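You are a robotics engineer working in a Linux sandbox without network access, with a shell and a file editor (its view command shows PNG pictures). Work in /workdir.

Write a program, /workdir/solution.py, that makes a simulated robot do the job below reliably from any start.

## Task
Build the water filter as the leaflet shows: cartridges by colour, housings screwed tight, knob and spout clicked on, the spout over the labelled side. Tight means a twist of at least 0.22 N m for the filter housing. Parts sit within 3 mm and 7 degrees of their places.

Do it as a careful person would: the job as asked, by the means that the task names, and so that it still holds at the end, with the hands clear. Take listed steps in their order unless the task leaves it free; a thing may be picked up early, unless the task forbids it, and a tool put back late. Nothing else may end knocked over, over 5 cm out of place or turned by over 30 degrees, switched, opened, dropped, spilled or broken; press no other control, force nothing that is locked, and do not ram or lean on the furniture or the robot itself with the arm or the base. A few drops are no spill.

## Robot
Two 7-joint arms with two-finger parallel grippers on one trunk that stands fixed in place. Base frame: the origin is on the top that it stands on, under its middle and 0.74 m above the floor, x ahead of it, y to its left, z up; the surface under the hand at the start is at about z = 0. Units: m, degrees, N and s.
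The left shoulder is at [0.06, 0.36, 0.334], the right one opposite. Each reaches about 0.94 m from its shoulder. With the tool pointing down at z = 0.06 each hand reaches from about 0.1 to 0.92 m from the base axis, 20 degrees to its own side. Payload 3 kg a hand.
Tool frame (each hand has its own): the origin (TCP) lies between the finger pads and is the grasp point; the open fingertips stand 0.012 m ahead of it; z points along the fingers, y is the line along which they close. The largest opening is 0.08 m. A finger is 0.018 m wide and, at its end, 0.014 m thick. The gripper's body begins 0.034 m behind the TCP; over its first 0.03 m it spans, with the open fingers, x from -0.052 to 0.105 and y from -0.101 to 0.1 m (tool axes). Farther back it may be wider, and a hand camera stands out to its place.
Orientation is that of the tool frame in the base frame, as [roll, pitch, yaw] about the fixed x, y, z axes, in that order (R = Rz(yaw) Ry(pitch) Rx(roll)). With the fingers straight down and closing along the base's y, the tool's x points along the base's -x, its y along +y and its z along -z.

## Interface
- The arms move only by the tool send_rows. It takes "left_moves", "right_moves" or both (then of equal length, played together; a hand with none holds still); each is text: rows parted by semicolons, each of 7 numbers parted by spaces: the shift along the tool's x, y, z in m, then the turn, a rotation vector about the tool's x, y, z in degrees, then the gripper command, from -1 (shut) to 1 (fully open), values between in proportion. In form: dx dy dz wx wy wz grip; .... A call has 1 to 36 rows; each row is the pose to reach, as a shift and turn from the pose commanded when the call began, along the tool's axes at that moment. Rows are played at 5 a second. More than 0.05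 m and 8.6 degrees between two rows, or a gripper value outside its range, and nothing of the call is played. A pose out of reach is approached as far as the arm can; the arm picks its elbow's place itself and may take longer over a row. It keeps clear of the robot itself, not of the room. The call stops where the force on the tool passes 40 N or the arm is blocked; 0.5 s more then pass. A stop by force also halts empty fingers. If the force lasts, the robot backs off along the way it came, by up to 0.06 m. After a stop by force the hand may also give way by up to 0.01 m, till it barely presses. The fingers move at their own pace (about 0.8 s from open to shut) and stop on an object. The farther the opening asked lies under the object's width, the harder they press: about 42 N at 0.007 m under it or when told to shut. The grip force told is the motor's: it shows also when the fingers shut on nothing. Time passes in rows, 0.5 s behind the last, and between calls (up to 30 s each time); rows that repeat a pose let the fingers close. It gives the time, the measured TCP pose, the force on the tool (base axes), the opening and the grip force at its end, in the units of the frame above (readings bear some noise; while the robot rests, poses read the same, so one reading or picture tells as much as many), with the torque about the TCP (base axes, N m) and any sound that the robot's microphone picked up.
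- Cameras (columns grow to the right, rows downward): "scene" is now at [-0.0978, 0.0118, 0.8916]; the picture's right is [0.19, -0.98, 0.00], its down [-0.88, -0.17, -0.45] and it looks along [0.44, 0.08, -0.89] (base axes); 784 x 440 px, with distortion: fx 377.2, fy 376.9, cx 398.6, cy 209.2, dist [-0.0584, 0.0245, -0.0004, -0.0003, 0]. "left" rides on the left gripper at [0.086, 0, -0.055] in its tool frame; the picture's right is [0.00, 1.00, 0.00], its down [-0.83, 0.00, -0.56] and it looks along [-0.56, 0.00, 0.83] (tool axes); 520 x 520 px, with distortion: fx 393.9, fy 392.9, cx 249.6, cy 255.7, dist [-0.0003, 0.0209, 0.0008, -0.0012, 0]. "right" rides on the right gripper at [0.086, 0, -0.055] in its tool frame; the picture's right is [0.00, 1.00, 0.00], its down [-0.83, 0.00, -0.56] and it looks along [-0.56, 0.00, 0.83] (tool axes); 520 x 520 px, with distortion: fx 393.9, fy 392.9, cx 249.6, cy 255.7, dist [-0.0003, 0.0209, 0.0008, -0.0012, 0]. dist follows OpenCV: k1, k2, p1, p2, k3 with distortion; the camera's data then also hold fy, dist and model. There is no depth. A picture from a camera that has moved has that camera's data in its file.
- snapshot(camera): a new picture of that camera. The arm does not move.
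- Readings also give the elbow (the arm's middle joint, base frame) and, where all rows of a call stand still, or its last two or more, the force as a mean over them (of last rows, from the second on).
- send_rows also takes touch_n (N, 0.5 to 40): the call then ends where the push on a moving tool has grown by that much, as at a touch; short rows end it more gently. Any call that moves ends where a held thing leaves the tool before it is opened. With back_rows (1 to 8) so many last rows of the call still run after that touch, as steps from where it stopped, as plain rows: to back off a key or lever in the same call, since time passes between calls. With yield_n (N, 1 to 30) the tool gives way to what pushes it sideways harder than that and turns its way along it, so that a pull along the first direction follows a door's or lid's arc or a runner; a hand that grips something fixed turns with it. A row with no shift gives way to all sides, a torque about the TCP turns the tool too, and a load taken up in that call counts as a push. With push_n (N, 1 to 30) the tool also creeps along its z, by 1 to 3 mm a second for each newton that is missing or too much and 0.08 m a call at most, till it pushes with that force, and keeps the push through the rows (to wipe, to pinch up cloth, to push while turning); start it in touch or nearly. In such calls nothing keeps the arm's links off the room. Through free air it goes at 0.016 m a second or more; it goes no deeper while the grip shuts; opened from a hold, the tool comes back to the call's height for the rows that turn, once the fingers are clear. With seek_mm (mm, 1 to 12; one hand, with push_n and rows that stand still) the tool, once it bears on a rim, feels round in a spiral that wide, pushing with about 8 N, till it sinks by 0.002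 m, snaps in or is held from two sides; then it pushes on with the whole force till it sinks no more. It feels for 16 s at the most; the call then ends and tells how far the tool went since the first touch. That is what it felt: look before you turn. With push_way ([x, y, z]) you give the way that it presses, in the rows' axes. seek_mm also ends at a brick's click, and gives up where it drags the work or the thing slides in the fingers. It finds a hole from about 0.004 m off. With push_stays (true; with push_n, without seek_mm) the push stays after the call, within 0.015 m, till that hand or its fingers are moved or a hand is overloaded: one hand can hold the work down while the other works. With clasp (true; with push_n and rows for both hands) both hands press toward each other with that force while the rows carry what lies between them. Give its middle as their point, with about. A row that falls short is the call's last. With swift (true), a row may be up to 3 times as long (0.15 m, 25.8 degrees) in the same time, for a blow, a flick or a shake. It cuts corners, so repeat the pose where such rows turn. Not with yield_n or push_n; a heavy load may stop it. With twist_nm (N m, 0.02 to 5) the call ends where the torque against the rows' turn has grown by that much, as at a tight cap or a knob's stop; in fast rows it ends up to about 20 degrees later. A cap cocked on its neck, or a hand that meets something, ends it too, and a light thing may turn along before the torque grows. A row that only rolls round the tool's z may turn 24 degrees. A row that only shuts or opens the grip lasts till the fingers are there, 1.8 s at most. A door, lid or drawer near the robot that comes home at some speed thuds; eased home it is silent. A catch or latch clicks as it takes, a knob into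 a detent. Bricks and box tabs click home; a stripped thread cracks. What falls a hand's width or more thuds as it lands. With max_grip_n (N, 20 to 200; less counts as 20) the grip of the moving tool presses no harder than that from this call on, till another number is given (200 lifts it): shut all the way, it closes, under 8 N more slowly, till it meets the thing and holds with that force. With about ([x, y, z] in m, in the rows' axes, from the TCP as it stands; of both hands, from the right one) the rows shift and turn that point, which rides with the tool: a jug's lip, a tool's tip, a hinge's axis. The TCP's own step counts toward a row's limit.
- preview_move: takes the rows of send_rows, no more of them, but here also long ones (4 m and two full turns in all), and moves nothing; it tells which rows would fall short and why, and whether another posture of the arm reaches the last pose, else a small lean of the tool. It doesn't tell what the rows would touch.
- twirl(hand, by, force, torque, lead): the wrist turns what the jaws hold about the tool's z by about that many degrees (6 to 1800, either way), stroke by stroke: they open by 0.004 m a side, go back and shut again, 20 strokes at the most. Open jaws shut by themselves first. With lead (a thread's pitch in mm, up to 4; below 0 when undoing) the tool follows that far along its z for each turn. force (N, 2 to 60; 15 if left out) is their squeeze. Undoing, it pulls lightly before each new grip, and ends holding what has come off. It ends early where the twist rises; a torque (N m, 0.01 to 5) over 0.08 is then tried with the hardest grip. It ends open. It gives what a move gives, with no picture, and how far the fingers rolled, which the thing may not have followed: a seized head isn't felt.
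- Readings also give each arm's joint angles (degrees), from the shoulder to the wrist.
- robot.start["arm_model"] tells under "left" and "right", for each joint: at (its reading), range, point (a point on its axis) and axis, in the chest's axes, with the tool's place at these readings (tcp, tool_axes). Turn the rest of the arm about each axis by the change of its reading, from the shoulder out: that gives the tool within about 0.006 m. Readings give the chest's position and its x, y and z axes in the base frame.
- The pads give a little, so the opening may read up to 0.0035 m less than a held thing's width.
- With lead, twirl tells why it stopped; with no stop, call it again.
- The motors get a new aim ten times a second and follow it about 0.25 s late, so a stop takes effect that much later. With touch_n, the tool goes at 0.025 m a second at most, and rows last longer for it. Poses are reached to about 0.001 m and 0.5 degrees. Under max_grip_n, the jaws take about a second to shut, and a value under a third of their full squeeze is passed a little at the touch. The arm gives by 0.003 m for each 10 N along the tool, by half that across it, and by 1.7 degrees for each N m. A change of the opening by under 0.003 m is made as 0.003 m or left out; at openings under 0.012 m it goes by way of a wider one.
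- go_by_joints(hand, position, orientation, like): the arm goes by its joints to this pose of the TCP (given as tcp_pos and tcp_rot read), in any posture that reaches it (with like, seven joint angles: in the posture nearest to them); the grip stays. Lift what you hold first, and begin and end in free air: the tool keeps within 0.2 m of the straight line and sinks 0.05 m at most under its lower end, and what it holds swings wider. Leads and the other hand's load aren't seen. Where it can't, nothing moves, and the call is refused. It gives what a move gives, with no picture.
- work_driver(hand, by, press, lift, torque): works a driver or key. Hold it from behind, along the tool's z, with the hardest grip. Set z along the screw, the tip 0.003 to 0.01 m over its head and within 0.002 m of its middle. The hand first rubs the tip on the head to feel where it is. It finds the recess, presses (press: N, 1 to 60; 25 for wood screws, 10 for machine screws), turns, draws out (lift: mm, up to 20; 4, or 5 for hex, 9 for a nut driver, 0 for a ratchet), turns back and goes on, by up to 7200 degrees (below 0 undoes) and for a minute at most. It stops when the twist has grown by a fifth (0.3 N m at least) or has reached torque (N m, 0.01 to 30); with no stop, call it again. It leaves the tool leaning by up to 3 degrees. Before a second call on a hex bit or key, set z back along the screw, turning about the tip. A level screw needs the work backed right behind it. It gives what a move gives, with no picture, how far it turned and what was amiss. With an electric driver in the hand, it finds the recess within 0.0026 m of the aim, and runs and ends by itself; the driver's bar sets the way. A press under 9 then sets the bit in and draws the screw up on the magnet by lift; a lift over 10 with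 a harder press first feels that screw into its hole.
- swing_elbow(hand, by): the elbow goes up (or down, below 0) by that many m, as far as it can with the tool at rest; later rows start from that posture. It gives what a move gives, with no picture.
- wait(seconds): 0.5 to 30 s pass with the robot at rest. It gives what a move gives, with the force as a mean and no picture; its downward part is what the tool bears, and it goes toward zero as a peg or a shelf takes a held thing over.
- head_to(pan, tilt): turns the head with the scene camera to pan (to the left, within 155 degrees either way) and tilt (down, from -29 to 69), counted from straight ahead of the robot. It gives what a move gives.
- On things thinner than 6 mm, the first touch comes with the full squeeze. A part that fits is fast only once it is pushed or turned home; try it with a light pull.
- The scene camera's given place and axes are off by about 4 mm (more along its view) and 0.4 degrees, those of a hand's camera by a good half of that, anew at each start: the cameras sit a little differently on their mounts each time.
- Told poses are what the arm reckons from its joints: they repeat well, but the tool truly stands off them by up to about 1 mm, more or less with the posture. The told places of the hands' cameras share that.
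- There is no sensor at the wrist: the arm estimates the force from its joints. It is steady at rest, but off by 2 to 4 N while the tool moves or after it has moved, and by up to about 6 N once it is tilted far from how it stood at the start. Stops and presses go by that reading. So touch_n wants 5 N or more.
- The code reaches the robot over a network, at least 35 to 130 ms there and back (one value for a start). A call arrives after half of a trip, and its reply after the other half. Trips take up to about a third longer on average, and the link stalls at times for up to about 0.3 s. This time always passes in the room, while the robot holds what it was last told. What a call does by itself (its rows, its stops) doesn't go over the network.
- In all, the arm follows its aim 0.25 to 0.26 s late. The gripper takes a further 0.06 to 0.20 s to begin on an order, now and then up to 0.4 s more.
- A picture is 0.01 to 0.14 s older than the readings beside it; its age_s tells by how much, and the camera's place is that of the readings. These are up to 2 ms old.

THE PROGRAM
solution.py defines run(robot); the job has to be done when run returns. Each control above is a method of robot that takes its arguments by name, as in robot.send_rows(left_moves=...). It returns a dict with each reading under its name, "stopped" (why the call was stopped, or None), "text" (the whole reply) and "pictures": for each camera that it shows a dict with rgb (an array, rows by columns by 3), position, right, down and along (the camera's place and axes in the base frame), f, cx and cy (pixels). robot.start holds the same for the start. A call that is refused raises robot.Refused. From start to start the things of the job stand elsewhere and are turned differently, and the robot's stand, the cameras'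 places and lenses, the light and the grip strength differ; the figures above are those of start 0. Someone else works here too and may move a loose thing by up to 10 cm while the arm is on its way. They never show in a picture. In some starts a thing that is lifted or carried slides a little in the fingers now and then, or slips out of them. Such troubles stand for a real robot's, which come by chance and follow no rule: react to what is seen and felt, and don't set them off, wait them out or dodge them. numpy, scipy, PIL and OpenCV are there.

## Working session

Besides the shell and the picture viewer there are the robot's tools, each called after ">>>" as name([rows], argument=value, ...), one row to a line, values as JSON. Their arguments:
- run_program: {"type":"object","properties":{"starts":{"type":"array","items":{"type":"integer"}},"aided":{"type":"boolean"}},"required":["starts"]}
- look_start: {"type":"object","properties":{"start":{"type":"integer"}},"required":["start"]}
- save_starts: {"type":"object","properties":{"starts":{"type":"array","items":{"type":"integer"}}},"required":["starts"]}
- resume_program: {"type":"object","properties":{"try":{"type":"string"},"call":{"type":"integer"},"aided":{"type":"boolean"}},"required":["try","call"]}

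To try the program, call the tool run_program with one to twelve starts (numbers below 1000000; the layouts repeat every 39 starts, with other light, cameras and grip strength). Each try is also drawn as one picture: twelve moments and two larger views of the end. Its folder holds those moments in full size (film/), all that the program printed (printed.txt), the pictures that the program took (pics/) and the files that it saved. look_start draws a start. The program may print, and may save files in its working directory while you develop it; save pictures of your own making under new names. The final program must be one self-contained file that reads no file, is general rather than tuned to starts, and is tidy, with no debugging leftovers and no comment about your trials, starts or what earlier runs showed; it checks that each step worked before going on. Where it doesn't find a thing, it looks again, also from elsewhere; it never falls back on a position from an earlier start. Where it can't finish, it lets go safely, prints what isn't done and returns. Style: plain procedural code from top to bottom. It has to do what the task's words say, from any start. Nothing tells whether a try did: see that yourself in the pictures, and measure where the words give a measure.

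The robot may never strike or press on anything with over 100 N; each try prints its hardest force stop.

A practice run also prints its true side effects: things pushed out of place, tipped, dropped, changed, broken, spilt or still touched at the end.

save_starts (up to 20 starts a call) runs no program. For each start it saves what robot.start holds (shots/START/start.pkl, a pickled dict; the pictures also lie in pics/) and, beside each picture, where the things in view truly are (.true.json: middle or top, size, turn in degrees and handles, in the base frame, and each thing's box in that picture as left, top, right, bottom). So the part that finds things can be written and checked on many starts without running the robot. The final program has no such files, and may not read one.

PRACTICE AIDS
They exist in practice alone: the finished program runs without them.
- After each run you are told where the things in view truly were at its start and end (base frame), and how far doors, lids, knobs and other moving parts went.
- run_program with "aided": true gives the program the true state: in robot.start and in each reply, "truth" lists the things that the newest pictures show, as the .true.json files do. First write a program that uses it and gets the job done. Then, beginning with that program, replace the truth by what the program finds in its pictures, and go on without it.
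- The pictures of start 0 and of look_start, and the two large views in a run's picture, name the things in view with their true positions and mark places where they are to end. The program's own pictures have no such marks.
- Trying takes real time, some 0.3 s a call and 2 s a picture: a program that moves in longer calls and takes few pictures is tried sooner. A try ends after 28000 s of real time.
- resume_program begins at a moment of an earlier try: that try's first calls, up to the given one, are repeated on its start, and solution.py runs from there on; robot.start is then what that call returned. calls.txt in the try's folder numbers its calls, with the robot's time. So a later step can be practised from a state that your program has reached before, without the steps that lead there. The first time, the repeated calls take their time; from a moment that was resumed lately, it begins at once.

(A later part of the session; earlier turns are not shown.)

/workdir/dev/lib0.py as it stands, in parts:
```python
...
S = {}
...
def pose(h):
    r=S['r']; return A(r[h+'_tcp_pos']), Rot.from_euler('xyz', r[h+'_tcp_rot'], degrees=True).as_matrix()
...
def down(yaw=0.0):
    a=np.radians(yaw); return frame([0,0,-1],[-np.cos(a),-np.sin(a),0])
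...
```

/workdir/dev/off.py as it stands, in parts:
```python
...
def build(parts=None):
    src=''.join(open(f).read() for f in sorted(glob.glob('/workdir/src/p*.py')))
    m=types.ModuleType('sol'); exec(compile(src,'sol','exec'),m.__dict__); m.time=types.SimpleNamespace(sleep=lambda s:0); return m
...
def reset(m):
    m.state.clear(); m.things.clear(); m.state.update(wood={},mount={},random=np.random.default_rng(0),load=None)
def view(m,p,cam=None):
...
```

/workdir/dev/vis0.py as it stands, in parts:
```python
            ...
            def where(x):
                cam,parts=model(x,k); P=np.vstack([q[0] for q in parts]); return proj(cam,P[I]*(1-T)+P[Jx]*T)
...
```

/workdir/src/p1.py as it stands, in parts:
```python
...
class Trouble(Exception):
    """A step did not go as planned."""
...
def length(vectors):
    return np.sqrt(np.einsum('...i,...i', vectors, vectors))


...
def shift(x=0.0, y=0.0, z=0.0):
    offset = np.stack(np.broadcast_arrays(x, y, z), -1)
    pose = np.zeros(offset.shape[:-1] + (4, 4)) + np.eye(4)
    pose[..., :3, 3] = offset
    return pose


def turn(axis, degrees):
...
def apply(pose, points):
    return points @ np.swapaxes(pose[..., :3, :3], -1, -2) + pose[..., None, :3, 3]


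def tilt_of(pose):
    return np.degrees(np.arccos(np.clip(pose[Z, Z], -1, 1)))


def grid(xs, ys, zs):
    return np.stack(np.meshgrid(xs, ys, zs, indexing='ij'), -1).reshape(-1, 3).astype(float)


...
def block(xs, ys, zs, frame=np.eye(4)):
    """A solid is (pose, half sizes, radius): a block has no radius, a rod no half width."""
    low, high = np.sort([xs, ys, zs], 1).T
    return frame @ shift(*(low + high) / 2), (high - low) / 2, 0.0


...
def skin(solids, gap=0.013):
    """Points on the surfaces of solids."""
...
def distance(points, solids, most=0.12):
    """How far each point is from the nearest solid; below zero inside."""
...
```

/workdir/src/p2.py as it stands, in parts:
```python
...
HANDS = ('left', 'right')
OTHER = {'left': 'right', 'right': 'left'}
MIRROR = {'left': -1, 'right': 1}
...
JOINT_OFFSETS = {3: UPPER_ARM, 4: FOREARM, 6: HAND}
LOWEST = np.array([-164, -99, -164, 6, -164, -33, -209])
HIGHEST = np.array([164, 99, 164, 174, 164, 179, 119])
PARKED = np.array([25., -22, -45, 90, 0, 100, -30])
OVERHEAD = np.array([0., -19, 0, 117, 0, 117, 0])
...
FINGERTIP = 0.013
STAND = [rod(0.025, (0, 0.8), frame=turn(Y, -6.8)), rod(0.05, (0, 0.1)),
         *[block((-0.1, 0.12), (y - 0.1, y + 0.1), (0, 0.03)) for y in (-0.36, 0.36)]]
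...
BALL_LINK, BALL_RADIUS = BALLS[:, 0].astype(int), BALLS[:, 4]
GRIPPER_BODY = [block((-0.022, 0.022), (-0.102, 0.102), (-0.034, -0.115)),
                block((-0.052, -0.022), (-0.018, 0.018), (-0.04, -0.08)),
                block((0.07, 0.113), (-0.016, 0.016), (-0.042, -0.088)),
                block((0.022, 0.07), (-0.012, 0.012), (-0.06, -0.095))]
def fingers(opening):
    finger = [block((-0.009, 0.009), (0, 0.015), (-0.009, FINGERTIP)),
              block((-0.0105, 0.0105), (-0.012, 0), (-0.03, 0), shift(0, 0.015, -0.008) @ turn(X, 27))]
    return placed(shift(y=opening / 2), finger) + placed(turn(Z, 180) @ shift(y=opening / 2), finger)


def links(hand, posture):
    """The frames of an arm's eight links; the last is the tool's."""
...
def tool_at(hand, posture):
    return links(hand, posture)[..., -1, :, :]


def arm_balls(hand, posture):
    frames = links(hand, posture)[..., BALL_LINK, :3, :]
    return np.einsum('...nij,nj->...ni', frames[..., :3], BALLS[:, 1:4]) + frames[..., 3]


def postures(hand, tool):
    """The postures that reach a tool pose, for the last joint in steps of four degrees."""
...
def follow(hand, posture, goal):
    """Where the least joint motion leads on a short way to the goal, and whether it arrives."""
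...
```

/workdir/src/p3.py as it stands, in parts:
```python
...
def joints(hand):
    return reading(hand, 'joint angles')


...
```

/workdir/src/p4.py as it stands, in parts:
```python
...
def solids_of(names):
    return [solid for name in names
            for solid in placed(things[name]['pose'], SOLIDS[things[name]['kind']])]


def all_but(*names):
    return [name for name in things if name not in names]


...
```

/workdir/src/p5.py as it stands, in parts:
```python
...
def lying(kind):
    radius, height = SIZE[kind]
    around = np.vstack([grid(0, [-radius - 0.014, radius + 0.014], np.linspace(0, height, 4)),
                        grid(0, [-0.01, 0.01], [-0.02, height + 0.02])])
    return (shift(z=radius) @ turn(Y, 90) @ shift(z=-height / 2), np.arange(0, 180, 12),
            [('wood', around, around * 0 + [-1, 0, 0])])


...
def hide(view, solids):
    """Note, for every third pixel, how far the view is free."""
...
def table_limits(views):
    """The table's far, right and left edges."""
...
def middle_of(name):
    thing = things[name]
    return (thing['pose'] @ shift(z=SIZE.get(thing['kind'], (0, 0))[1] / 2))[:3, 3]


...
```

```bash
cd /workdir; cat > src/p6.py <<'E'

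# ---------------------------------------------------------------------------------- planning

def grasp(kind, lean, depth):
    """The pose in the tool's frame of a thing held this far under its top, leaning to the camera."""
    return turn(Y, -lean) @ turn(X, 180) @ shift(z=depth - SIZE[kind][1])


SLANTS = ((25, 0.012), (45, 0.012), (-45, 0.01), (-60, 0.012), (75, 0.012), (90, 0.012), (90, 0.03),
          (90, 0.05))
HOLDS = {
    'ring': [shift(0, side * 0.026, FINGERTIP) @ turn(X, 180) for side in (1, -1)],
    'cartridge': [grasp('cartridge', *way) for way in ((0, 0.015), *SLANTS)],
    'housing': [grasp('housing', *way) for way in ((0, 0.011), *SLANTS)],
    'knob': [grasp('knob', lean, 0.003) for lean in (0, 35, -35)],
    'spout': [turn(Z, yaw) @ turn(Y, 180) @ shift(-0.003, 0, -0.138) for yaw in (0, 180)],
}
OPENING = {'ring': 0.014, 'cartridge': 0.053, 'housing': 0.071, 'knob': 0.042, 'spout': 0.028}
SAFE_HEIGHT = 0.215


def surroundings(*ignored):
    """The table, the wall, what stands beside the table, and the things."""
    far, right, left = state['table']
    room = [block((-1, 2), (-2, 2), (-1, -0.003)), block((far, 2), (-2, 2), (-1, 2)),
            block((0.1, 2), (-2, right - 0.03), (-1, 0.3)), block((0.1, 2), (left + 0.05, 2), (-1, 0.3))]
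    return room + solids_of(all_but(*ignored))


def ball_gap(centres, radii, other_centres, other_radii):
    gaps = length(centres[..., :, None, :] - other_centres[..., None, :, :])
    return (gaps - radii[:, None] - other_radii).min((-1, -2))


def arm_room(hand, posture, solids, other_posture=PARKED, last_link=7):
    """The room that an arm has to spare from the solids and the robot; below zero is too little."""
    balls, other = arm_balls(hand, posture), arm_balls(OTHER[hand], other_posture)
    moving, outer, inner = BALL_LINK > 2, BALL_LINK > 4, BALL_LINK < 3
    counted = moving & (BALL_LINK <= last_link)
    return np.min([
        (distance(balls[..., counted, :], solids, 0.15) - BALL_RADIUS[counted]).min(-1) - 0.008,
        (distance(balls[..., moving, :], STAND[:2], 0.15) - BALL_RADIUS[moving]).min(-1) - 0.008,
        ball_gap(balls[..., moving, :], BALL_RADIUS[moving], other, BALL_RADIUS) - 0.035,
        ball_gap(balls[..., outer, :], BALL_RADIUS[outer], balls[..., inner, :], BALL_RADIUS[inner])
        - 0.015, np.minimum(posture - LOWEST, HIGHEST - posture).min(-1) * 0.01], 0)


def strain(hand, posture):
    """A cost that favours a high elbow, and joints far from their limits and near where they are."""
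    margin = np.minimum(posture - LOWEST, HIGHEST - posture).clip(0)
    return ((0.4 / (margin + 2)).sum(-1) + 0.001 * abs(posture[..., 2])
            + 0.0004 * abs(posture - joints(hand)).max(-1) + 0.66 - links(hand, posture)[..., 4, Z, 3])


def roll_room(hand, posture, solids):
    """How far the tool can roll back and ahead about its own axis."""
    rolls = np.arange(0, 300, 6.0)
    found = []
    for way in (-1, 1):
        rolled = posture + np.outer(way * MIRROR[hand] * rolls, np.eye(7)[6])
        free = ((arm_room(hand, rolled, solids) > 0) & (rolled[:, 6] > LOWEST[6] + 18)
                & (rolled[:, 6] < HIGHEST[6] - 18))
        found.append(rolls[np.cumprod(free[1:]).sum()])
    return found


def best_site(hand, name, pose, hold, touched=(), rolling=False):
    """The best way for a hand to come straight down on a thing at this pose.

    Returns its cost, the tool's pose in the thing's frame and the posture at a safe height above.
    """
    kind = things[name]['kind']
    grips = turn(Z, np.arange(0, 360, 15 if kind in SIZE else 360)) @ inverse(hold)
    grips = grips[(abs((pose @ grips)[:, Z, Y]) < 0.3) & ((pose @ grips)[:, Z, Z] < 0.1)]
    tools = pose @ grips
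    solids = surroundings(name, *touched)
    shape = apply(pose, skin(SOLIDS[kind]))
    rises = shift(z=np.linspace(0, SAFE_HEIGHT - shape[:, Z].min(), 6))
    none = np.inf, None, None
    if not len(tools) or distance(apply(rises[1:], shape), surroundings(name, *touched, *riders(touched))).min() < 0:
        return none
    near = [solid for solid in solids + STAND
            if length(solid[0][:2, 3] - pose[:2, 3]) < 0.28 + length(solid[1]) + solid[2]]
    column = rises[:, None] @ tools
    room = np.minimum(distance(apply(column, skin(fingers(OPENING[kind]), 0.008)), near).min((0, 2)) - 0.002,
                      distance(apply(column, skin(GRIPPER_BODY)), near).min((0, 2)) - 0.009)
    found = [(index, posture) for index in np.flatnonzero(room > 0)
             for posture in postures(hand, tools[index])]
    if not found:
        return none
    index, low = map(np.array, zip(*found))
    cost = 0.002 / (room[index] + 0.002) + abs(tools[index, Z, Y]) + strain(hand, low)
    spare = arm_room(hand, low, solids, last_link=6)
    best = np.argsort(cost + 0.002 / spare.clip(1e-9))[:40]
    index, low, cost, spare = index[best], low[best], cost[best], spare[best]
    high = low
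    for level in column[1:]:
        high, arrived = follow(hand, high, level[index])
        spare = np.minimum(spare, arm_room(hand, high, solids, last_link=6)) * arrived
    spare = np.minimum(spare, arm_room(hand, high, surroundings(name)) + 0.01)
    cost = np.where(spare > 0, cost + 0.002 / (spare.clip(0) + 0.003) + 0.5 * strain(hand, high), np.inf)
    if rolling:
        beside = surroundings('base', *riders(['base']))
        cost += [60 / (sum(roll_room(hand, posture, beside)) + 1e-9) for posture in low]
    best = cost.argmin()
    return cost[best], grips[index[best]], high[best]


def riders(names):
    return [name for name, thing in things.items() if thing['on'] in names]


def route(hand, goal):
    """Postures between which the arm, with its load, can go straight to the goal."""
    load = state['load'] if state['load'] and state['load']['hand'] == hand else None
    solids = surroundings(*[load['name']] if load else [])
    start, other = joints(hand), joints(OTHER[hand])

    def room(posture):
        spare = arm_room(hand, posture, solids, other)
        if load:
            shape = apply(load['hold'], skin(SOLIDS[things[load['name']]['kind']], 0.03))
            shape = apply(tool_at(hand, posture), shape)
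            balls = np.concatenate([arm_balls(hand, posture)[:, BALL_LINK < 5],
                                    np.tile(arm_balls(OTHER[hand], other), (len(posture), 1, 1))], 1)
            radii = np.r_[BALL_RADIUS[BALL_LINK < 5], BALL_RADIUS]
            spare = np.min([spare, distance(shape, solids + STAND).min(1) - 0.015,
                            ball_gap(balls, radii, shape, np.zeros(1)) - 0.015], 0)
        return spare

    def passable(first, second):
        count = int(abs(first - second).max() / 2) + 3
        spare = room(np.linspace(first, second, count))
        need = np.minimum(spare[0] + 0.001 * np.arange(count), spare[-1] + 0.001 * np.arange(count)[::-1])
        return (spare > np.minimum(need - 0.004, 0.008)).all()

    if passable(start, goal):
        return [goal]
    random = state['random']
    middles = np.vstack([np.linspace(start, goal, 200), np.linspace(start, OVERHEAD, 100),
                         np.linspace(goal, OVERHEAD, 100)])
    middles += random.normal(0, 1, middles.shape) * random.uniform(3, 30, (len(middles), 1))
    nodes = np.vstack([start, goal, middles[room(middles) > 0.025]])
    cost = length(nodes[:, None] - nodes) ** 1.2 + 100
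    for _ in range(150):
        before = dijkstra(cost, indices=1, return_predecessors=True)[1]
        path = [0]
        while before[path[-1]] >= 0:
            path.append(before[path[-1]])
        blocked = next(((a, b) for a, b in zip(path, path[1:]) if not passable(nodes[a], nodes[b])), None)
        if blocked:
            cost[blocked] = cost[blocked[::-1]] = np.inf
        elif path[-1] == 1:
            return nodes[path[1:]]
    raise Trouble('the arm has no free way')


def steady(name, hold):
    """Whether a thing held like this can be fitted, rather than only be set down."""
    return things[name]['kind'] == 'spout' or hold[Z, Z] < -0.87


def fitting_cost(hand, name, place, hold):
    if not steady(name, hold):
        return np.inf
    return best_site(hand, name, things['base']['pose'] @ place, hold, ['base'])[0]


def resting_spot(hand, name, hold, place):
    """A free spot on the table where this hand can stand the thing, and from where it can be fitted."""
    far, right, left = state['table']
    spots = grid(np.arange(0.2, far - 0.12, 0.03), np.arange(right + 0.1, left - 0.1, 0.03), 0)
    solids = solids_of(all_but(name)) + STAND
    room = np.min([distance(spots + [0, 0, z], solids) for z in (0.02, 0.12)], 0)
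    goal = (things['base']['pose'] @ place)[:3, 3]
    cost = (0.3 * length(spots - goal) + 0.3 * length(spots - middle_of(name)) - 3 * room
            + abs(length(spots - [0.06, -0.36 * MIRROR[hand], 0]) - 0.45))
    upright = HOLDS[things[name]['kind']][0]
    hands = [one for one in HANDS if fitting_cost(one, name, place, upright) < np.inf]
    cost[room < 0.055] = np.inf
    for _ in range(12):
        best = cost.argmin()
        if cost[best] == np.inf:
            break
        spot = shift(*spots[best])
        site = best_site(hand, name, spot, hold)
        if site[0] < np.inf and any(best_site(one, name, spot, upright)[0] < np.inf for one in hands):
            return spot, site
        cost[length(spots - spots[best]) < 0.08] = np.inf
    return None, (np.inf, None, None)


def plan_pick(name, place):
    """Choose the hand and the hold, at best one with which the thing can be fitted at once."""
    thing = things[name]
    touched = ['board'] if thing['on'] else []
    picks = []
    for hold in HOLDS[thing['kind']]:
        for hand in HANDS:
            cost, grip, above = best_site(hand, name, thing['pose'], hold, touched)
            if cost < np.inf:
                picks.append((cost, hand, hold, grip, above))
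        direct = [(pick[0] + fitting_cost(pick[1], name, place, pick[2]), *pick[1:])
                  for pick in picks if pick[2] is hold]
        best = min(direct, key=lambda pick: pick[0], default=(np.inf,))
        if best[0] < np.inf:
            return best[1:]
    for _, hand, hold, grip, above in sorted(picks, key=lambda pick: pick[0]):
        if thing['kind'] != 'spout' and resting_spot(hand, name, hold, place)[0] is not None:
            return hand, hold, grip, above
    return None
E
python3 - <<'E'
s=open('/workdir/src/p2.py').read()
s=s.replace("LOWEST = np.array([-164, -99, -164, 6, -164, -33, -209])","LOWEST = np.array([-164, -99, -164, 35, -164, -33, -209])")
open('/workdir/src/p2.py','w').write(s)
E
cat > dev/t15.py <<'E'
import sys,time,json; sys.path.insert(0,'dev')
from off import *
m=build(); S,turn=m.shift,m.turn
def truth(s):
    T=[]
    for c in ('scene','left','right'):
        for t in json.load(open(f'shots/{s}/pics/000_{c}.true.json'))['things']:
            if not any(u['name']==t['name'] and u['centre']==t['centre'] for u in T): T.append(t)
    return T
for s in map(int,sys.argv[1:]):
    T=truth(s); print(s,{k:sum(k in t['name'] for t in T) for k in ('base','board','ring','housing','cartridge','knob','spout','leaflet')})
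E
python3 dev/t15.py $(seq 0 38) | grep -v "'base': 1, 'board': 1, 'ring': 3, 'housing': 3, 'cartridge': 3, 'knob': 1, 'spout': 1, 'leaflet': 1"; head -c 600 dev/t3.py; python3 -c "
import pickle; d=pickle.load(open('/workdir/dev/D1.pkl','rb')); print(type(d), len(d))"
```

```text
import sys; sys.path.insert(0,'dev')
from vis0 import *
p=load('runs/005_start0/r9.pkl'); q=load('runs/005_start0/r10.pkl')
d=A([np.cos(np.radians(-92)),np.sin(np.radians(-92)),0]); n=A([-d[1],d[0],0]); o=A([0.4063,-0.070,0.012])
def pl(p,uv):
    r=ray(p,uv); X=p['position']+r*((o-p['position'])@n/(r@n)); return np.round([(X-o)@d,X[2]-0.012],4)
f=lambda u,v:(120+(u+.5)/3.5-.5,130+(v+.5)/3.5-.5)
for nm,uv in dict(foot=(549,130),col0=(551,200),cl=(499,297),cr=(595,297),tl=(519,330),tr=(571,330),l=(508,690),r=(564,690),top=(318,977),top2=(318,907),e=(70,750),e2=(128,740),end1=(90,608),end2=(148,<class 'list'> 60
```

```bash
cd /workdir; cat > dev/t15.py <<'E'
import sys,time,json; sys.path.insert(0,'dev')
from off import *
m=build(); S,turn=m.shift,m.turn
def truth(s):
    T=[]
    for c in ('scene','left','right'):
        for t in json.load(open(f'shots/{s}/pics/000_{c}.true.json'))['things']:
            if not any(u['name']==t['name'] and u['centre']==t['centre'] for u in T): T.append(t)
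    return T
def setup(s,flip):
    reset(m); st=pickle.load(open(f'shots/{s}/start.pkl','rb')); v=view(m,dict(st['pictures']['scene'],reply=st),'scene'); m.hide(v,v['robot'])
    m.state['table']=m.table_limits([v]); n={}
    add=lambda name,kind,T,on=None: m.things.__setitem__(name,dict(kind=kind,pose=T,on=on))
    for t in truth(s):
        N=t['name']; P=S(*t['centre'][:2])
        def num(k): n[k]=n.get(k,0)+1; return f'{k} {n[k]}'
        if 'leaflet' in N: add('leaflet','leaflet',P@turn(2,t['yaw']+90))
        elif 'filter base' in N: add('base','base',P@turn(2,t['yaw']))
        elif 'ribbed parts board' in N: add('board','board',P@turn(2,t['yaw'])); add('spout','spout',P@turn(2,t['yaw'])@m.SPOUT_ON_BOARD,'board')
        elif 'sealing ring' in N: add(num('ring'),'ring',P@S(z=0.02),'board')
        elif 'cartridge' in N: add({'sed':'beige','car':'black','min':'blue'}[N[:3]]+' cartridge','cartridge',P)
        elif 'valve knob' in N: add('knob','knob',P)
        elif 'filter housing' in N: add(num('housing'),'housing',P@turn(2,t['yaw']+flip)@m.lying('housing')[0] if t['tilt']>45 else P)
    m.state['reply']={h+'_joint angles':m.OVERHEAD.copy() for h in m.HANDS}
legs=[]
def travel(h,q):
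    o=m.OTHER[h]
    if abs(m.joints(o)-m.PARKED).max()>2:
        legs.append(len(m.route(o,m.PARKED))); m.state['reply'][o+'_joint angles']=m.PARKED.copy()
    legs.append(len(m.route(h,q))); m.state['reply'][h+'_joint angles']=q
def lean(hold): return round(np.degrees(np.arctan2(hold[0,2],-hold[2,2])))
def job(names,place):
    out=''
    for k in range(3):
        for name in names:
            plan=m.plan_pick(name,place)
            if plan: break
        if not plan: print('[NO PICK %s]'%names,end=' '); name=names[0]; break
        names=[name]; h,hold,grip,q=plan; out+=h[0]+(str(lean(hold)) if lean(hold) else '')
        travel(h,q); m.state['load']=dict(hand=h,name=name,hold=hold); m.things[name]['on']=None
        if m.fitting_cost(h,name,place,hold)<np.inf:
            c,g,q=m.best_site(h,name,m.things['base']['pose']@place,hold,['base']); travel(h,q); out+='(%.1f)'%c; break
        spot,(c,g,q)=m.resting_spot(h,name,hold,place); travel(h,q); m.things[name]['pose']=spot; m.state['load']=None; out+='>'
    m.state['load']=None; m.things[name].update(pose=m.things['base']['pose']@place,on='base')
    if 'housing' in name:
        c,h,q=min([(r[0],h,r[2]) for h in m.HANDS for r in [m.best_site(h,name,m.things[name]['pose'],m.HOLDS['housing'][0],['base'],True)]],key=lambda r:r[0])
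        if c==np.inf: out+='[NO SCREW]'
        else: travel(h,q); out+='*'+h[0]+'%d'%sum(m.roll_room(h,q,m.surroundings('base',*m.riders(['base']))))
    print(out,end=' ')
if __name__=='__main__':
  for s in map(int,sys.argv[2:]):
    setup(s,int(sys.argv[1])); t0=time.time(); print(s,end=': '); legs.clear()
    free=lambda k:sorted([n for n,t in m.things.items() if t['kind']==k and t['on']!='base'],key=lambda n:m.tilt_of(m.things[n]['pose']))
    try:
        for x in m.NECKS: job(free('ring'),S(x,0,0.036))
        print('|',end=' ')
        for x,c in zip(m.NECKS,m.COLOURS): job([c+' cartridge'],S(x,0,0.037))
        print('|',end=' ')
        for x in m.NECKS: job(free('housing'),S(x,0,0.042))
        print('|',end=' ')
        job(['knob'],S(m.STEM,0,0.045)); job(['spout'],S(m.SOCKET,0,0.042)@turn(2,-90))
    except m.Trouble as e: print('TROUBLE',e,end='')
    print('legs',len(legs),sum(legs),'t',round(time.time()-t0),flush=True)
E
export OMP_NUM_THREADS=1 OPENBLAS_NUM_THREADS=1; timeout 550 python3 dev/t15.py 0 0 1 2 3 > /tmp/a.txt 2>&1 & timeout 550 python3 dev/t15.py 0 14 28 36 8 > /tmp/b.txt 2>&1; wait; cat /tmp/a.txt /tmp/b.txt
```

```text
0: r(0.4) r(0.2) l(0.2) | r(0.3) l25(0.2) r(0.2) | l90>r(0.3)*r288 l90>l(0.7)*r288 r90>r(0.2)*r282 | l35>l(0.3) l(0.3) legs 43 45 t 36
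1: l(0.3) l(0.4) r(0.3) | l25(0.2) l(0.5) l25(0.2) | r-60>r(0.2)*r282 r-45>r(0.2)*r288 [NO PICK ['housing 3']] *r282 | l>r(0.5) r(0.6) legs 35 35 t 36
2: l(0.6) l(0.4) l(0.3) | r25(0.3) l25(0.4) l(0.3) | r25(0.3)[NO SCREW] r75>l(0.5)*l288 r90>l(0.3)*l282 | l(0.3) l(0.3) legs 35 35 t 28
3: r(0.3) l(0.3) l(0.2) | r(0.2) l25(0.2) l(0.2) | r-45>r(0.3)*r288 r90>r(0.3)*r288 r-60>r(0.2)*r288 | l(0.3) l(0.4) legs 37 38 t 29
14: r(0.5) r(0.2) l(0.2) | l25(1.5) l25(0.2) r(0.2) | [NO PICK ['housing 1', 'housing 2', 'housing 3']] [NO SCREW] r-60>r(0.3)*r282 r90>r(0.2)*r282 | r(0.2) l(0.3) legs 30 33 t 90
28: l(0.2) l(0.3) l(0.3) | r(0.2) l(0.3) r(0.2) | l(0.2)*l288 r90>r(0.3)*r282 r90>r(0.2)*r288 | r(0.4) l(0.5) legs 36 36 t 25
36: l(0.3) l(0.2) r(0.3) | r25(0.3) l(0.3) r(0.4) | l(0.3)*l288 r-60>r(0.3)*l282 r-60>r(0.4)*l288 | r(0.3) r(0.4) legs 39 41 t 23
8: l(0.2) l(0.2) l(0.3) | r(0.2) l(0.3) r(0.2) | r90>l(0.2)*l288 r-45>r(0.2)*r282 r90>r(0.3)*r288 | l(0.3) l(0.3) legs 38 39 t 25
```

```bash
cd /workdir; cat > dev/t16.py <<'E'
import sys; sys.path.insert(0,'dev')
from t15 import *
def why(hand,name,pose,hold,touched=()):
    kind=m.things[name]['kind']
    grips=turn(2,np.arange(0,360,15))@m.inverse(hold); grips=grips[(abs((pose@grips)[:,2,1])<0.3)&((pose@grips)[:,2,2]<0.1)]; tools=pose@grips
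    solids=m.surroundings(name,*touched)
    if not len(tools): return print('no tools')
    room=np.minimum(m.distance(m.apply(tools,m.skin(m.fingers(m.OPENING[kind]),0.008)),solids+m.STAND).min(1)-.002,m.distance(m.apply(tools,m.skin(m.GRIPPER_BODY)),solids+m.STAND).min(1)-.009)
    Q=[m.postures(hand,t) for t in tools[room>0]]
    Q=np.vstack(Q) if Q else np.zeros((0,7))
    s=f'{hand} lean {lean(hold)} tools {len(tools)} free {(room>0).sum()} postures {len(Q)}'
    if len(Q):
        sp=m.arm_room(hand,Q,solids,last_link=6); s+=f' ok {(sp>0).sum()} best {sp.max():.3f} q {Q[sp.argmax()].round()}'
    print(s,'cost',round(m.best_site(hand,name,pose,hold,touched)[0],2))
setup(1,0); print({n:m.middle_of(n) for n in m.things if 'hous' in n})
for hold in m.HOLDS['housing'][2:]:
    for h in m.HANDS: why(h,'housing 3',m.things['housing 3']['pose'],hold)
for s in (2,14):
    setup(s,0); P=m.things['base']['pose']@S(m.NECKS[0],0,0.042); print(s,P[:3,3])
    for h in m.HANDS:
        for hold in m.HOLDS['housing'][:2]: why(h,'housing 1',P,hold,['base'])
E
export OMP_NUM_THREADS=1; python3 dev/t16.py
```

```text
{'housing 1': array([ 0.195 , -0.162 ,  0.0285]), 'housing 2': array([ 0.325 , -0.353 ,  0.0285]), 'housing 3': array([ 0.454 , -0.152 ,  0.0285])}
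left lean 45 tools 3 free 0 postures 0 cost inf
right lean 45 tools 3 free 0 postures 0 cost inf
left lean -45 tools 3 free 0 postures 0 cost inf
right lean -45 tools 3 free 0 postures 0 cost inf
left lean -60 tools 3 free 0 postures 0 cost inf
right lean -60 tools 3 free 0 postures 0 cost inf
left lean 75 tools 3 free 2 postures 121 ok 55 best 0.019 q [  68.   51.  -27.   93. -137.  -24.  110.] cost inf
right lean 75 tools 3 free 2 postures 85 ok 34 best 0.019 q [  61.   27.  -25.  140.  -42.   14. -194.] cost inf
left lean 90 tools 3 free 1 postures 39 ok 33 best 0.040 q [-89. -46. 144. 117.  34.  20. -50.] cost inf
right lean 90 tools 3 free 1 postures 107 ok 97 best 0.050 q [ 62.  29. -15. 143.  56.  -4.  78.] cost inf
left lean 90 tools 3 free 1 postures 39 ok 33 best 0.034 q [ 89.  47. -35. 114.  29.  22. -46.] cost inf
right lean 90 tools 3 free 1 postures 107 ok 97 best 0.062 q [  47.   27.  -22.  143.  -61.   -5. -186.] cost inf
left lean 90 tools 3 free 1 postures 37 ok 31 best 0.034 q [ 91.  50. -36. 110.  32.  25. -46.] cost inf
right lean 90 tools 3 free 1 postures 113 ok 101 best 0.077 q [  50.   28.  -27.  146.  -54.   -8. -194.] cost inf
2 [ 0.2723 -0.4129  0.042 ]
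left lean 0 tools 24 free 24 postures 300 ok 206 best 0.037 q [  69.   66.   13.   40.  -12.   75. -134.] cost inf
left lean 25 tools 24 free 24 postures 273 ok 74 best 0.038 q [ 49.  59.  35.  66.  -8.  51. 114.] cost 0.55
right lean 0 tools 24 free 24 postures 284 ok 262 best 0.015 q [-138.   12.  131.  158.  162.  -32.   26.] cost inf
right lean 25 tools 24 free 24 postures 656 ok 381 best 0.045 q [-155.   34.  132.  170.  -24.   64.   22.] cost 0.25
14 [0.1522 0.2071 0.042 ]
left lean 0 tools 24 free 24 postures 274 ok 129 best 0.017 q [-161.   17. -148.  165. -162.  -31.   18.] cost inf
left lean 25 tools 24 free 24 postures 158 ok 21 best 0.012 q [-73.  88.  98. 173. -59.  98.  70.] cost 1.31
right lean 0 tools 24 free 24 postures 854 ok 109 best 0.005 q [-130.  -21. -149.  121.  -16.   41.  -42.] cost inf
right lean 25 tools 24 free 24 postures 1072 ok 131 best 0.008 q [  4.  86.  88. 113. -65.  76. 114.] cost inf
```

```bash
cd /workdir; cat > dev/t17.py <<'E'
import sys; sys.path.insert(0,'dev')
from t15 import *
rows=[]
for s in range(39):
    T=[t for t in truth(s) if t['name']=='filter base'][0]; B=S(*T['centre'][:2])@turn(2,T['yaw'])
    P=m.apply(B,np.array([[x,0,0] for x in (*m.NECKS,m.SOCKET,m.STEM)]))
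    dl=m.length(P-[.06,.36,0]); dr=m.length(P-[.06,-.36,0]); dm=m.length(P)
    print(s,T['centre'][:2],T['yaw'],'L',dl.round(2),'R',dr.round(2),'M',dm.min().round(2), '<<' if min(dl.min(),dr.min())<0.26 or dm.min()<0.17 else '')
E
python3 dev/t17.py
```

```text
0 [0.235, 0.089] -90.0 L [0.22 0.28 0.35 0.41 0.46] R [0.61 0.53 0.45 0.39 0.34] M 0.24 <<
1 [0.259, 0.166] 60.0 L [0.34 0.29 0.27 0.27 0.28] R [0.43 0.51 0.6  0.67 0.71] M 0.2 
2 [0.277, -0.278] 88.0 L [0.8  0.72 0.64 0.58 0.53] R [0.22 0.22 0.25 0.29 0.32] M 0.31 <<
3 [0.237, 0.048] -68.0 L [0.23 0.31 0.39 0.46 0.51] R [0.55 0.48 0.42 0.38 0.36] M 0.24 <<
4 [0.297, -0.097] 95.0 L [0.64 0.56 0.48 0.42 0.38] R [0.28 0.32 0.38 0.43 0.47] M 0.29 
5 [0.172, -0.047] -83.0 L [0.29 0.37 0.46 0.53 0.57] R [0.46 0.38 0.3  0.24 0.21] M 0.17 <<
6 [0.228, -0.005] -124.0 L [0.35 0.38 0.42 0.47 0.5 ] R [0.53 0.44 0.36 0.29 0.24] M 0.19 <<
7 [0.208, 0.05] -102.0 L [0.25 0.31 0.37 0.43 0.47] R [0.57 0.49 0.4  0.33 0.29] M 0.19 <<
8 [0.251, 0.091] 49.0 L [0.38 0.35 0.32 0.32 0.33] R [0.36 0.44 0.52 0.59 0.64] M 0.16 <<
9 [0.228, 0.069] 119.0 L [0.47 0.39 0.3  0.23 0.18] R [0.39 0.43 0.48 0.53 0.57] M 0.23 <<
10 [0.322, -0.083] -91.0 L [0.41 0.47 0.54 0.61 0.65] R [0.49 0.42 0.36 0.31 0.29] M 0.32 
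11 [0.231, -0.028] 91.0 L [0.55 0.47 0.39 0.33 0.29] R [0.26 0.33 0.4  0.47 0.51] M 0.23 
12 [0.285, -0.037] -90.0 L [0.35 0.41 0.49 0.55 0.59] R [0.51 0.44 0.37 0.31 0.28] M 0.29 
13 [0.193, 0.046] -106.0 L [0.25 0.3  0.37 0.43 0.47] R [0.56 0.48 0.39 0.32 0.28] M 0.17 <<
14 [0.246, 0.11] -46.0 L [0.18 0.26 0.35 0.42 0.46] R [0.57 0.53 0.49 0.47 0.46] M 0.26 <<
15 [0.298, 0.135] -104.0 L [0.29 0.31 0.35 0.39 0.42] R [0.68 0.6  0.52 0.45 0.4 ] M 0.26 
16 [0.263, 0.021] -84.0 L [0.28 0.35 0.43 0.49 0.54] R [0.55 0.47 0.4  0.35 0.32] M 0.27 
17 [0.172, 0.045] 106.0 L [0.47 0.38 0.3  0.23 0.18] R [0.31 0.38 0.45 0.51 0.56] M 0.18 <<
18 [0.297, 0.048] 90.0 L [0.51 0.43 0.36 0.31 0.29] R [0.36 0.43 0.5  0.57 0.61] M 0.3 
19 [0.256, 0.098] -77.0 L [0.21 0.28 0.36 0.43 0.47] R [0.61 0.54 0.47 0.42 0.39] M 0.27 <<
20 [0.261, 0.063] -104.0 L [0.29 0.33 0.38 0.44 0.47] R [0.6  0.52 0.43 0.37 0.32] M 0.24 
21 [0.292, 0.032] -77.0 L [0.28 0.36 0.43 0.5  0.55] R [0.56 0.49 0.43 0.39 0.36] M 0.29 
22 [0.245, 0.075] 85.0 L [0.45 0.38 0.31 0.27 0.24] R [0.35 0.43 0.51 0.57 0.62] M 0.24 <<
23 [0.299, 0.036] 104.0 L [0.53 0.45 0.37 0.31 0.27] R [0.38 0.43 0.49 0.54 0.58] M 0.3 
24 [0.278, 0.077] -101.0 L [0.29 0.33 0.38 0.43 0.47] R [0.62 0.54 0.45 0.39 0.34] M 0.26 
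25 [0.313, -0.022] -88.0 L [0.35 0.42 0.49 0.55 0.59] R [0.53 0.46 0.4  0.35 0.32] M 0.31 
26 [0.242, 0.115] -106.0 L [0.25 0.28 0.33 0.38 0.42] R [0.64 0.56 0.47 0.4  0.36] M 0.2 <<
27 [0.338, 0.075] -92.0 L [0.32 0.37 0.42 0.48 0.52] R [0.64 0.56 0.49 0.43 0.39] M 0.34 
28 [0.228, 0.086] 51.0 L [0.39 0.34 0.31 0.3  0.31] R [0.35 0.43 0.51 0.58 0.62] M 0.14 <<
29 [0.155, 0.03] -78.0 L [0.21 0.29 0.38 0.45 0.5 ] R [0.53 0.45 0.37 0.31 0.27] M 0.16 <<
30 [0.33, 0.067] -91.0 L [0.31 0.36 0.42 0.48 0.52] R [0.62 0.55 0.48 0.42 0.38] M 0.33 
31 [0.235, 0.017] 105.0 L [0.52 0.43 0.35 0.28 0.24] R [0.32 0.38 0.44 0.5  0.54] M 0.23 <<
32 [0.296, -0.01] -89.0 L [0.33 0.4  0.47 0.53 0.57] R [0.54 0.46 0.39 0.34 0.31] M 0.3 
33 [0.239, 0.078] 44.0 L [0.38 0.35 0.33 0.33 0.34] R [0.35 0.43 0.51 0.57 0.62] M 0.14 <<
34 [0.262, -0.033] -69.0 L [0.31 0.39 0.48 0.55 0.59] R [0.48 0.42 0.36 0.33 0.32] M 0.23 
35 [0.327, -0.048] -86.0 L [0.38 0.44 0.52 0.58 0.62] R [0.52 0.45 0.39 0.34 0.32] M 0.32 
36 [0.138, 0.009] 79.0 L [0.49 0.41 0.33 0.27 0.23] R [0.24 0.33 0.41 0.48 0.53] M 0.13 <<
37 [0.23, -0.008] -81.0 L [0.28 0.36 0.44 0.51 0.55] R [0.51 0.43 0.36 0.31 0.28] M 0.23 
38 [0.226, -0.067] -87.0 L [0.33 0.41 0.49 0.56 0.6 ] R [0.46 0.38 0.31 0.25 0.22] M 0.22 <<
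```

```bash
cd /workdir; python3 - <<'E'
s=open('/workdir/src/p6.py').read()
s=s.replace("""SLANTS = ((25, 0.012), (45, 0.012), (-45, 0.01), (-60, 0.012), (75, 0.012), (90, 0.012), (90, 0.03),
          (90, 0.05))""","""SLANTS = ((25, 0.012), (45, 0.012), (-45, 0.01), (-60, 0.012), (75, 0.012), (90, 0.012), (90, 0.03),
          (90, 0.05), (-90, 0.06), (90, 0.085), (-90, 0.1))""")
s=s.replace("def arm_room(hand, posture, solids, other_posture=PARKED, last_link=7):","""def parked(hand, place):
    \"\"\"The posture in which an arm leaves most room to the other one, which works at this place.\"\"\"
    away = place[:2] - [0.06, -0.36 * MIRROR[hand]]
    facing = np.degrees(np.arctan2(MIRROR[hand] * away[Y], away[X])).clip(-30, 80)
    return PARKED + (length(away) < 0.3) * (facing - PARKED[0]) * np.array([1, 0, -1, 0, 0, 0, 0])


def arm_room(hand, posture, solids, other_posture, last_link=7):""")
s=s.replace("""def roll_room(hand, posture, solids):
    \"\"\"How far the tool can roll back and ahead about its own axis.\"\"\"
""","""def roll_room(hand, posture, other_posture):
    \"\"\"How far the tool can roll back and ahead about its own axis, above the base.\"\"\"
    solids = surroundings('base', *riders(['base']))
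""").replace("(arm_room(hand, rolled, solids) > 0)","(arm_room(hand, rolled, solids, other_posture) > 0)")
old=s[s.index("def best_site("):s.index("def riders(")]
new='''def free_grips(name, pose, hold, solids, rises):
    """The tool's poses, in the thing's frame, in which it fits among the solids, and its room."""
    kind = things[name]['kind']
    grips = turn(Z, np.arange(0, 360, 15 if kind in SIZE else 360)) @ inverse(hold)
    grips = grips[(abs((pose @ grips)[:, Z, Y]) < 0.3) & ((pose @ grips)[:, Z, Z] < 0.1)]
    near = [solid for solid in solids + STAND
            if length(solid[0][:2, 3] - pose[:2, 3]) < 0.28 + length(solid[1]) + solid[2]]
    column = rises[:, None] @ pose @ grips
    tips, body = skin(fingers(OPENING[kind]), 0.008), skin(GRIPPER_BODY)
    room = np.minimum(distance(apply(column, tips), near).min((0, 2)) - 0.002,
                      distance(apply(column, body), near).min((0, 2)) - 0.009)
    return grips[room > 0], room[room > 0]


def best_site(hand, name, pose, hold, touched=(), rolling=False):
    """The best way for a hand to come straight down to a thing at this pose.

    Returns its cost, the tool's pose in the thing's frame and the posture to begin from above.
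    """
    none = np.inf, None, None
    shape = apply(pose, skin(SOLIDS[things[name]['kind']]))
    heights = np.linspace(0, 0.1 if rolling else SAFE_HEIGHT - shape[:, Z].min(), 8)
    rises = shift(z=heights)
    enough = heights > 0.07
    if not rolling:
        lifted = apply(rises, shape)
        if distance(lifted[1:], surroundings(name, *touched, *riders(touched))).min() < 0:
            return none
        enough &= distance(lifted, surroundings(name)).min(1) > 0.02
    solids, other = surroundings(name, *touched), parked(OTHER[hand], pose[:3, 3])
    grips, room = free_grips(name, pose, hold, solids, rises)
    found = [(index, posture) for index, grip in enumerate(grips)
             for posture in postures(hand, pose @ grip)]
    if not found:
        return none
    index, low = map(np.array, zip(*found))
    whim = state['random'].random(len(grips)) + state['random'].random()
    cost = (0.002 / (room + 0.002) + abs((pose @ grips)[:, Z, Y]) + state['whim'] * whim)[index]
    cost += strain(hand, low)
    spare = arm_room(hand, low, solids, other, last_link=6)
    best = np.argsort(cost + 0.002 / spare.clip(1e-9))[:40]
    index, low, cost, spare = index[best], low[best], cost[best], spare[best]
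    if rolling:
        cost += [60 / (sum(roll_room(hand, posture, other)) + 1e-9) for posture in low]
    site, high = none, low
    for level in range(1, len(rises)):
        high, arrived = follow(hand, high, rises[level] @ pose @ grips[index])
        spare = np.minimum(spare, arm_room(hand, high, solids, other, last_link=6)) * arrived
        free = enough[level] & (spare > 0) & (arm_room(hand, high, surroundings(name), other) > -0.005)
        total = (cost + 0.002 / (spare.clip(0) + 0.003) + 0.5 * strain(hand, high)
                 + 10 * (heights[-1] - heights[level]) + np.where(free, 0, np.inf))
        if total.min() < min(site[0], 5):
            site = total.min(), grips[index[total.argmin()]], high[total.argmin()]
    return site


'''
s=s.replace(old,new)
old=s[s.index("def resting_spot("):]
new='''def resting_site(hand, name, hold, place, upright):
    """A pose in free room on the table in which the hand can set a thing down, and the way to it.

    An upright thing has to stand where it can be taken from above by a hand that can fit it.
    """
    kind = things[name]['kind']
    far, right, left = state['table']
    spots = grid(np.arange(0.2, far - 0.12, 0.03), np.arange(right + 0.1, left - 0.1, 0.03), 0)
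    solids = solids_of(all_but(name)) + STAND
    room = np.min([distance(spots + [0, 0, z], solids, 0.1 if upright else 0.2) for z in (0.02, 0.12)], 0)
    goal = (things['base']['pose'] @ place)[:3, 3]
    cost = (0.3 * length(spots - goal) + 0.3 * length(spots - middle_of(name)) - 3 * room
            + abs(length(spots - [0.06, -0.36 * MIRROR[hand], 0]) - 0.45))
    cost[room < (0.055 if upright else 0.09)] = np.inf
    takers = [(one, top) for one in HANDS for top in HOLDS[kind][:2]
              if fitting_cost(one, name, place, top) < np.inf]
    stances = [np.eye(4)] if upright else turn(Z, np.arange(0, 360, 90)) @ lying(kind)[0]
    for _ in range(10):
        if cost.min() == np.inf:
            break
        spot = spots[cost.argmin()]
        cost[length(spots - spot) < 0.08] = np.inf
        for pose in shift(*spot) @ stances:
            site = best_site(hand, name, pose, hold)
            if site[0] < np.inf and (not upright or any(best_site(one, name, pose, top)[0] < np.inf
                                                        for one, top in takers)):
                return pose, *site[1:]
    return None


def plan_pick(name, place):
    """Choose a hand and a hold with which the thing can be fitted, or else be put in a better spot."""
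    thing = things[name]
    picks, best = [], (np.inf,)
    for hold in HOLDS[thing['kind']]:
        for hand in HANDS:
            cost, grip, above = best_site(hand, name, thing['pose'], hold, [thing['on']] if thing['on'] else [])
            if cost < np.inf:
                picks.append((cost, hand, hold, grip, above))
                cost += fitting_cost(hand, name, place, hold) + 3 * (1 + hold[Z, Z])
                best = min(best, (cost, hand, hold, grip, above), key=lambda pick: pick[0])
        if best[0] < 1.2:
            break
    if best[0] < np.inf:
        return best[1:]
    if thing['kind'] == 'spout':
        return None
    for upright in (True, False)[:1 + (tilt_of(thing['pose']) > 45)]:
        for _, hand, hold, grip, above in sorted(picks, key=lambda pick: pick[0])[:6]:
            if resting_site(hand, name, hold, place, upright):
                return hand, hold, grip, above
    return None
'''
s=s.replace(old,new)
open('/workdir/src/p6.py','w').write(s)

s=open('/workdir/dev/t15.py').read()
s=s.replace("""    if abs(m.joints(o)-m.PARKED).max()>2:
        legs.append(len(m.route(o,m.PARKED))); m.state['reply'][o+'_joint angles']=m.PARKED.copy()""","""    P=m.parked(o,m.tool_at(h,q)[:3,3])
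    if abs(m.joints(o)-P).max()>5:
        legs.append(len(m.route(o,P))); m.state['reply'][o+'_joint angles']=P""")
s=s.replace("spot,(c,g,q)=m.resting_spot(h,name,hold,place);","spot,g,q=m.resting_site(h,name,hold,place,True) or m.resting_site(h,name,hold,place,False);")
s=s.replace("out+='>'","out+='>' if m.tilt_of(spot)<1 else '_'")
s=s.replace("m.roll_room(h,q,m.surroundings('base',*m.riders(['base'])))","m.roll_room(h,q,m.joints(m.OTHER[h]))")
s=s.replace("reset(m); st=","reset(m); m.state['whim']=0; st=")
s=s.replace("print('[NO PICK %s]'%names,end=' ')","print('[NO PICK]',end=' ')")
open('/workdir/dev/t15.py','w').write(s)
E
export OMP_NUM_THREADS=1 OPENBLAS_NUM_THREADS=1; timeout 550 python3 dev/t15.py 0 1 2 19 9 0 > /tmp/a.txt 2>&1 & timeout 550 python3 dev/t15.py 0 14 29 17 36 33 > /tmp/b.txt 2>&1; wait; cat /tmp/a.txt /tmp/b.txt
```

```text
1: l(0.3) l(0.4) r(0.3) | l25(0.2) l(0.5) l25(0.2) | r-60>r(0.2)*r282 r-45>r(0.2)*r288 r-90_r90>r(0.3)*r288 | l(1.5) r(0.6) legs 43 43 t 85
2: l(0.7) l(0.4) l(0.3) | r25(0.3) l25(0.4) l(0.3) | r25(0.4)[NO SCREW] r-60>r25(0.5)*l288 r90>l(0.3)*l282 | l(0.3) l(0.3) legs 43 43 t 44
19: r(0.3) r(0.2) l(0.2) | l25(0.4) l25(0.2) l(0.2) | l-90_l-60>l25(0.4)*r288 l90>l(0.6)*r282 r-60>r(0.2)*r282 | l(0.3) l(0.3) legs 46 49 t 71
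9: l(0.2) l(0.2) l(0.3) | l(0.2) l(0.2) r(0.2) | l90>l(0.2)*l288 r-60>r(0.2)*r288 r-60>r(0.2)*r288 | r(0.5) r(0.4) legs 41 43 t 60
0: r(0.4) r(0.2) l(0.2) | r(0.3) l25(0.2) r(0.2) | l90>l25(0.3)*r288 l90>r(0.3)*r288 r90>r(0.2)*r288 | l35>l(0.3) l(0.3) legs 51 53 t 72
14: r(0.4) r(0.2) l(0.2) | r25(0.3) l25(0.2) r25(0.2) | r90>r(0.3)*r78 r-60>r(0.2)*r288 r90>r(0.2)*r282 | r(0.2) l(0.3) legs 46 48 t 70
29: r(0.3) r(0.3) l(0.3) | r(0.2) l25(0.2) r(0.3) | l90>r(0.3)*r282 r90>r(0.5)*r282 r90>r(0.3)*r288 | l35>l(0.3) l(0.3) legs 51 56 t 69
17: l(0.2) l(0.3) r(0.2) | l(0.2) r(0.3) r(0.3) | r90_r90>r(0.4)*l288 r-60>r(0.3)*r288 r90>r(0.3)*r288 | r(0.5) r(0.4) legs 50 50 t 80
36: l(0.3) l(0.2) r(0.3) | r25(0.3) l(0.3) r(0.4) | l(0.2)*l288 r-60>r(0.3)*l282 r-60>r(0.4)*l288 | r(0.3) r(0.4) legs 48 50 t 46
33: l(0.3) l(0.2) l(0.3) | l25(0.2) l(0.2) r(0.2) | l90>r(0.3)*l288 r90>l(0.3)*l288 r90>r(0.2)*r288 | l(0.2) l(0.3) legs 42 42 t 51
```

```bash
cd /workdir; cat > dev/t16.py <<'E'
import sys; sys.path.insert(0,'dev')
from t15 import *
setup(2,0); P=m.things['base']['pose']@S(m.NECKS[0],0,0.042); hold=m.HOLDS['housing'][0]
for dz in (0,0.03,0.07,0.1):
    Q=np.vstack([m.postures('right',S(z=dz)@P@turn(2,y)@m.inverse(hold)) for y in range(0,360,15)])
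    mar=np.minimum(Q-m.LOWEST,m.HIGHEST-Q)[:,:6].min(1); sp=m.arm_room('right',Q,m.surroundings('base'),m.PARKED,6)
    o=np.argsort(-np.minimum(mar/100,sp))[:3]; print(dz,len(Q))
    for i in o: print('  ',Q[i].round(),round(mar[i],1),round(sp[i],3),m.links('right',Q[i])[4,:3,3])
print(m.state['table'])
E
export OMP_NUM_THREADS=1; python3 dev/t16.py
```

```text
0 284
   [ 42. -12. -49. 158. 162. -32.  26.] 1.5 0.015 [ 0.0908 -0.416   0.6543]
   [-138.   12.  131.  158.  162.  -32.   26.] 1.5 0.015 [ 0.0908 -0.416   0.6543]
   [-138.   12.  131.  158.  162.  -32.  -34.] 1.5 0.015 [ 0.0908 -0.416   0.6543]
0.03 0
0.07 0
0.1 176
   [ 38. -94. -52. 173. -52.  98. -10.] 0.9 0.009 [-0.1495 -0.609   0.362 ]
   [-142.   94.  128.  173.  -52.   98.  -10.] 0.9 0.009 [-0.1495 -0.609   0.362 ]
   [  38.  -94.  -52.  173.  -52.   98. -130.] 0.9 0.009 [-0.1495 -0.609   0.362 ]
(np.float64(0.8000000000000005), np.float64(-0.5799999999999997), np.float64(0.6100000000000013))
```

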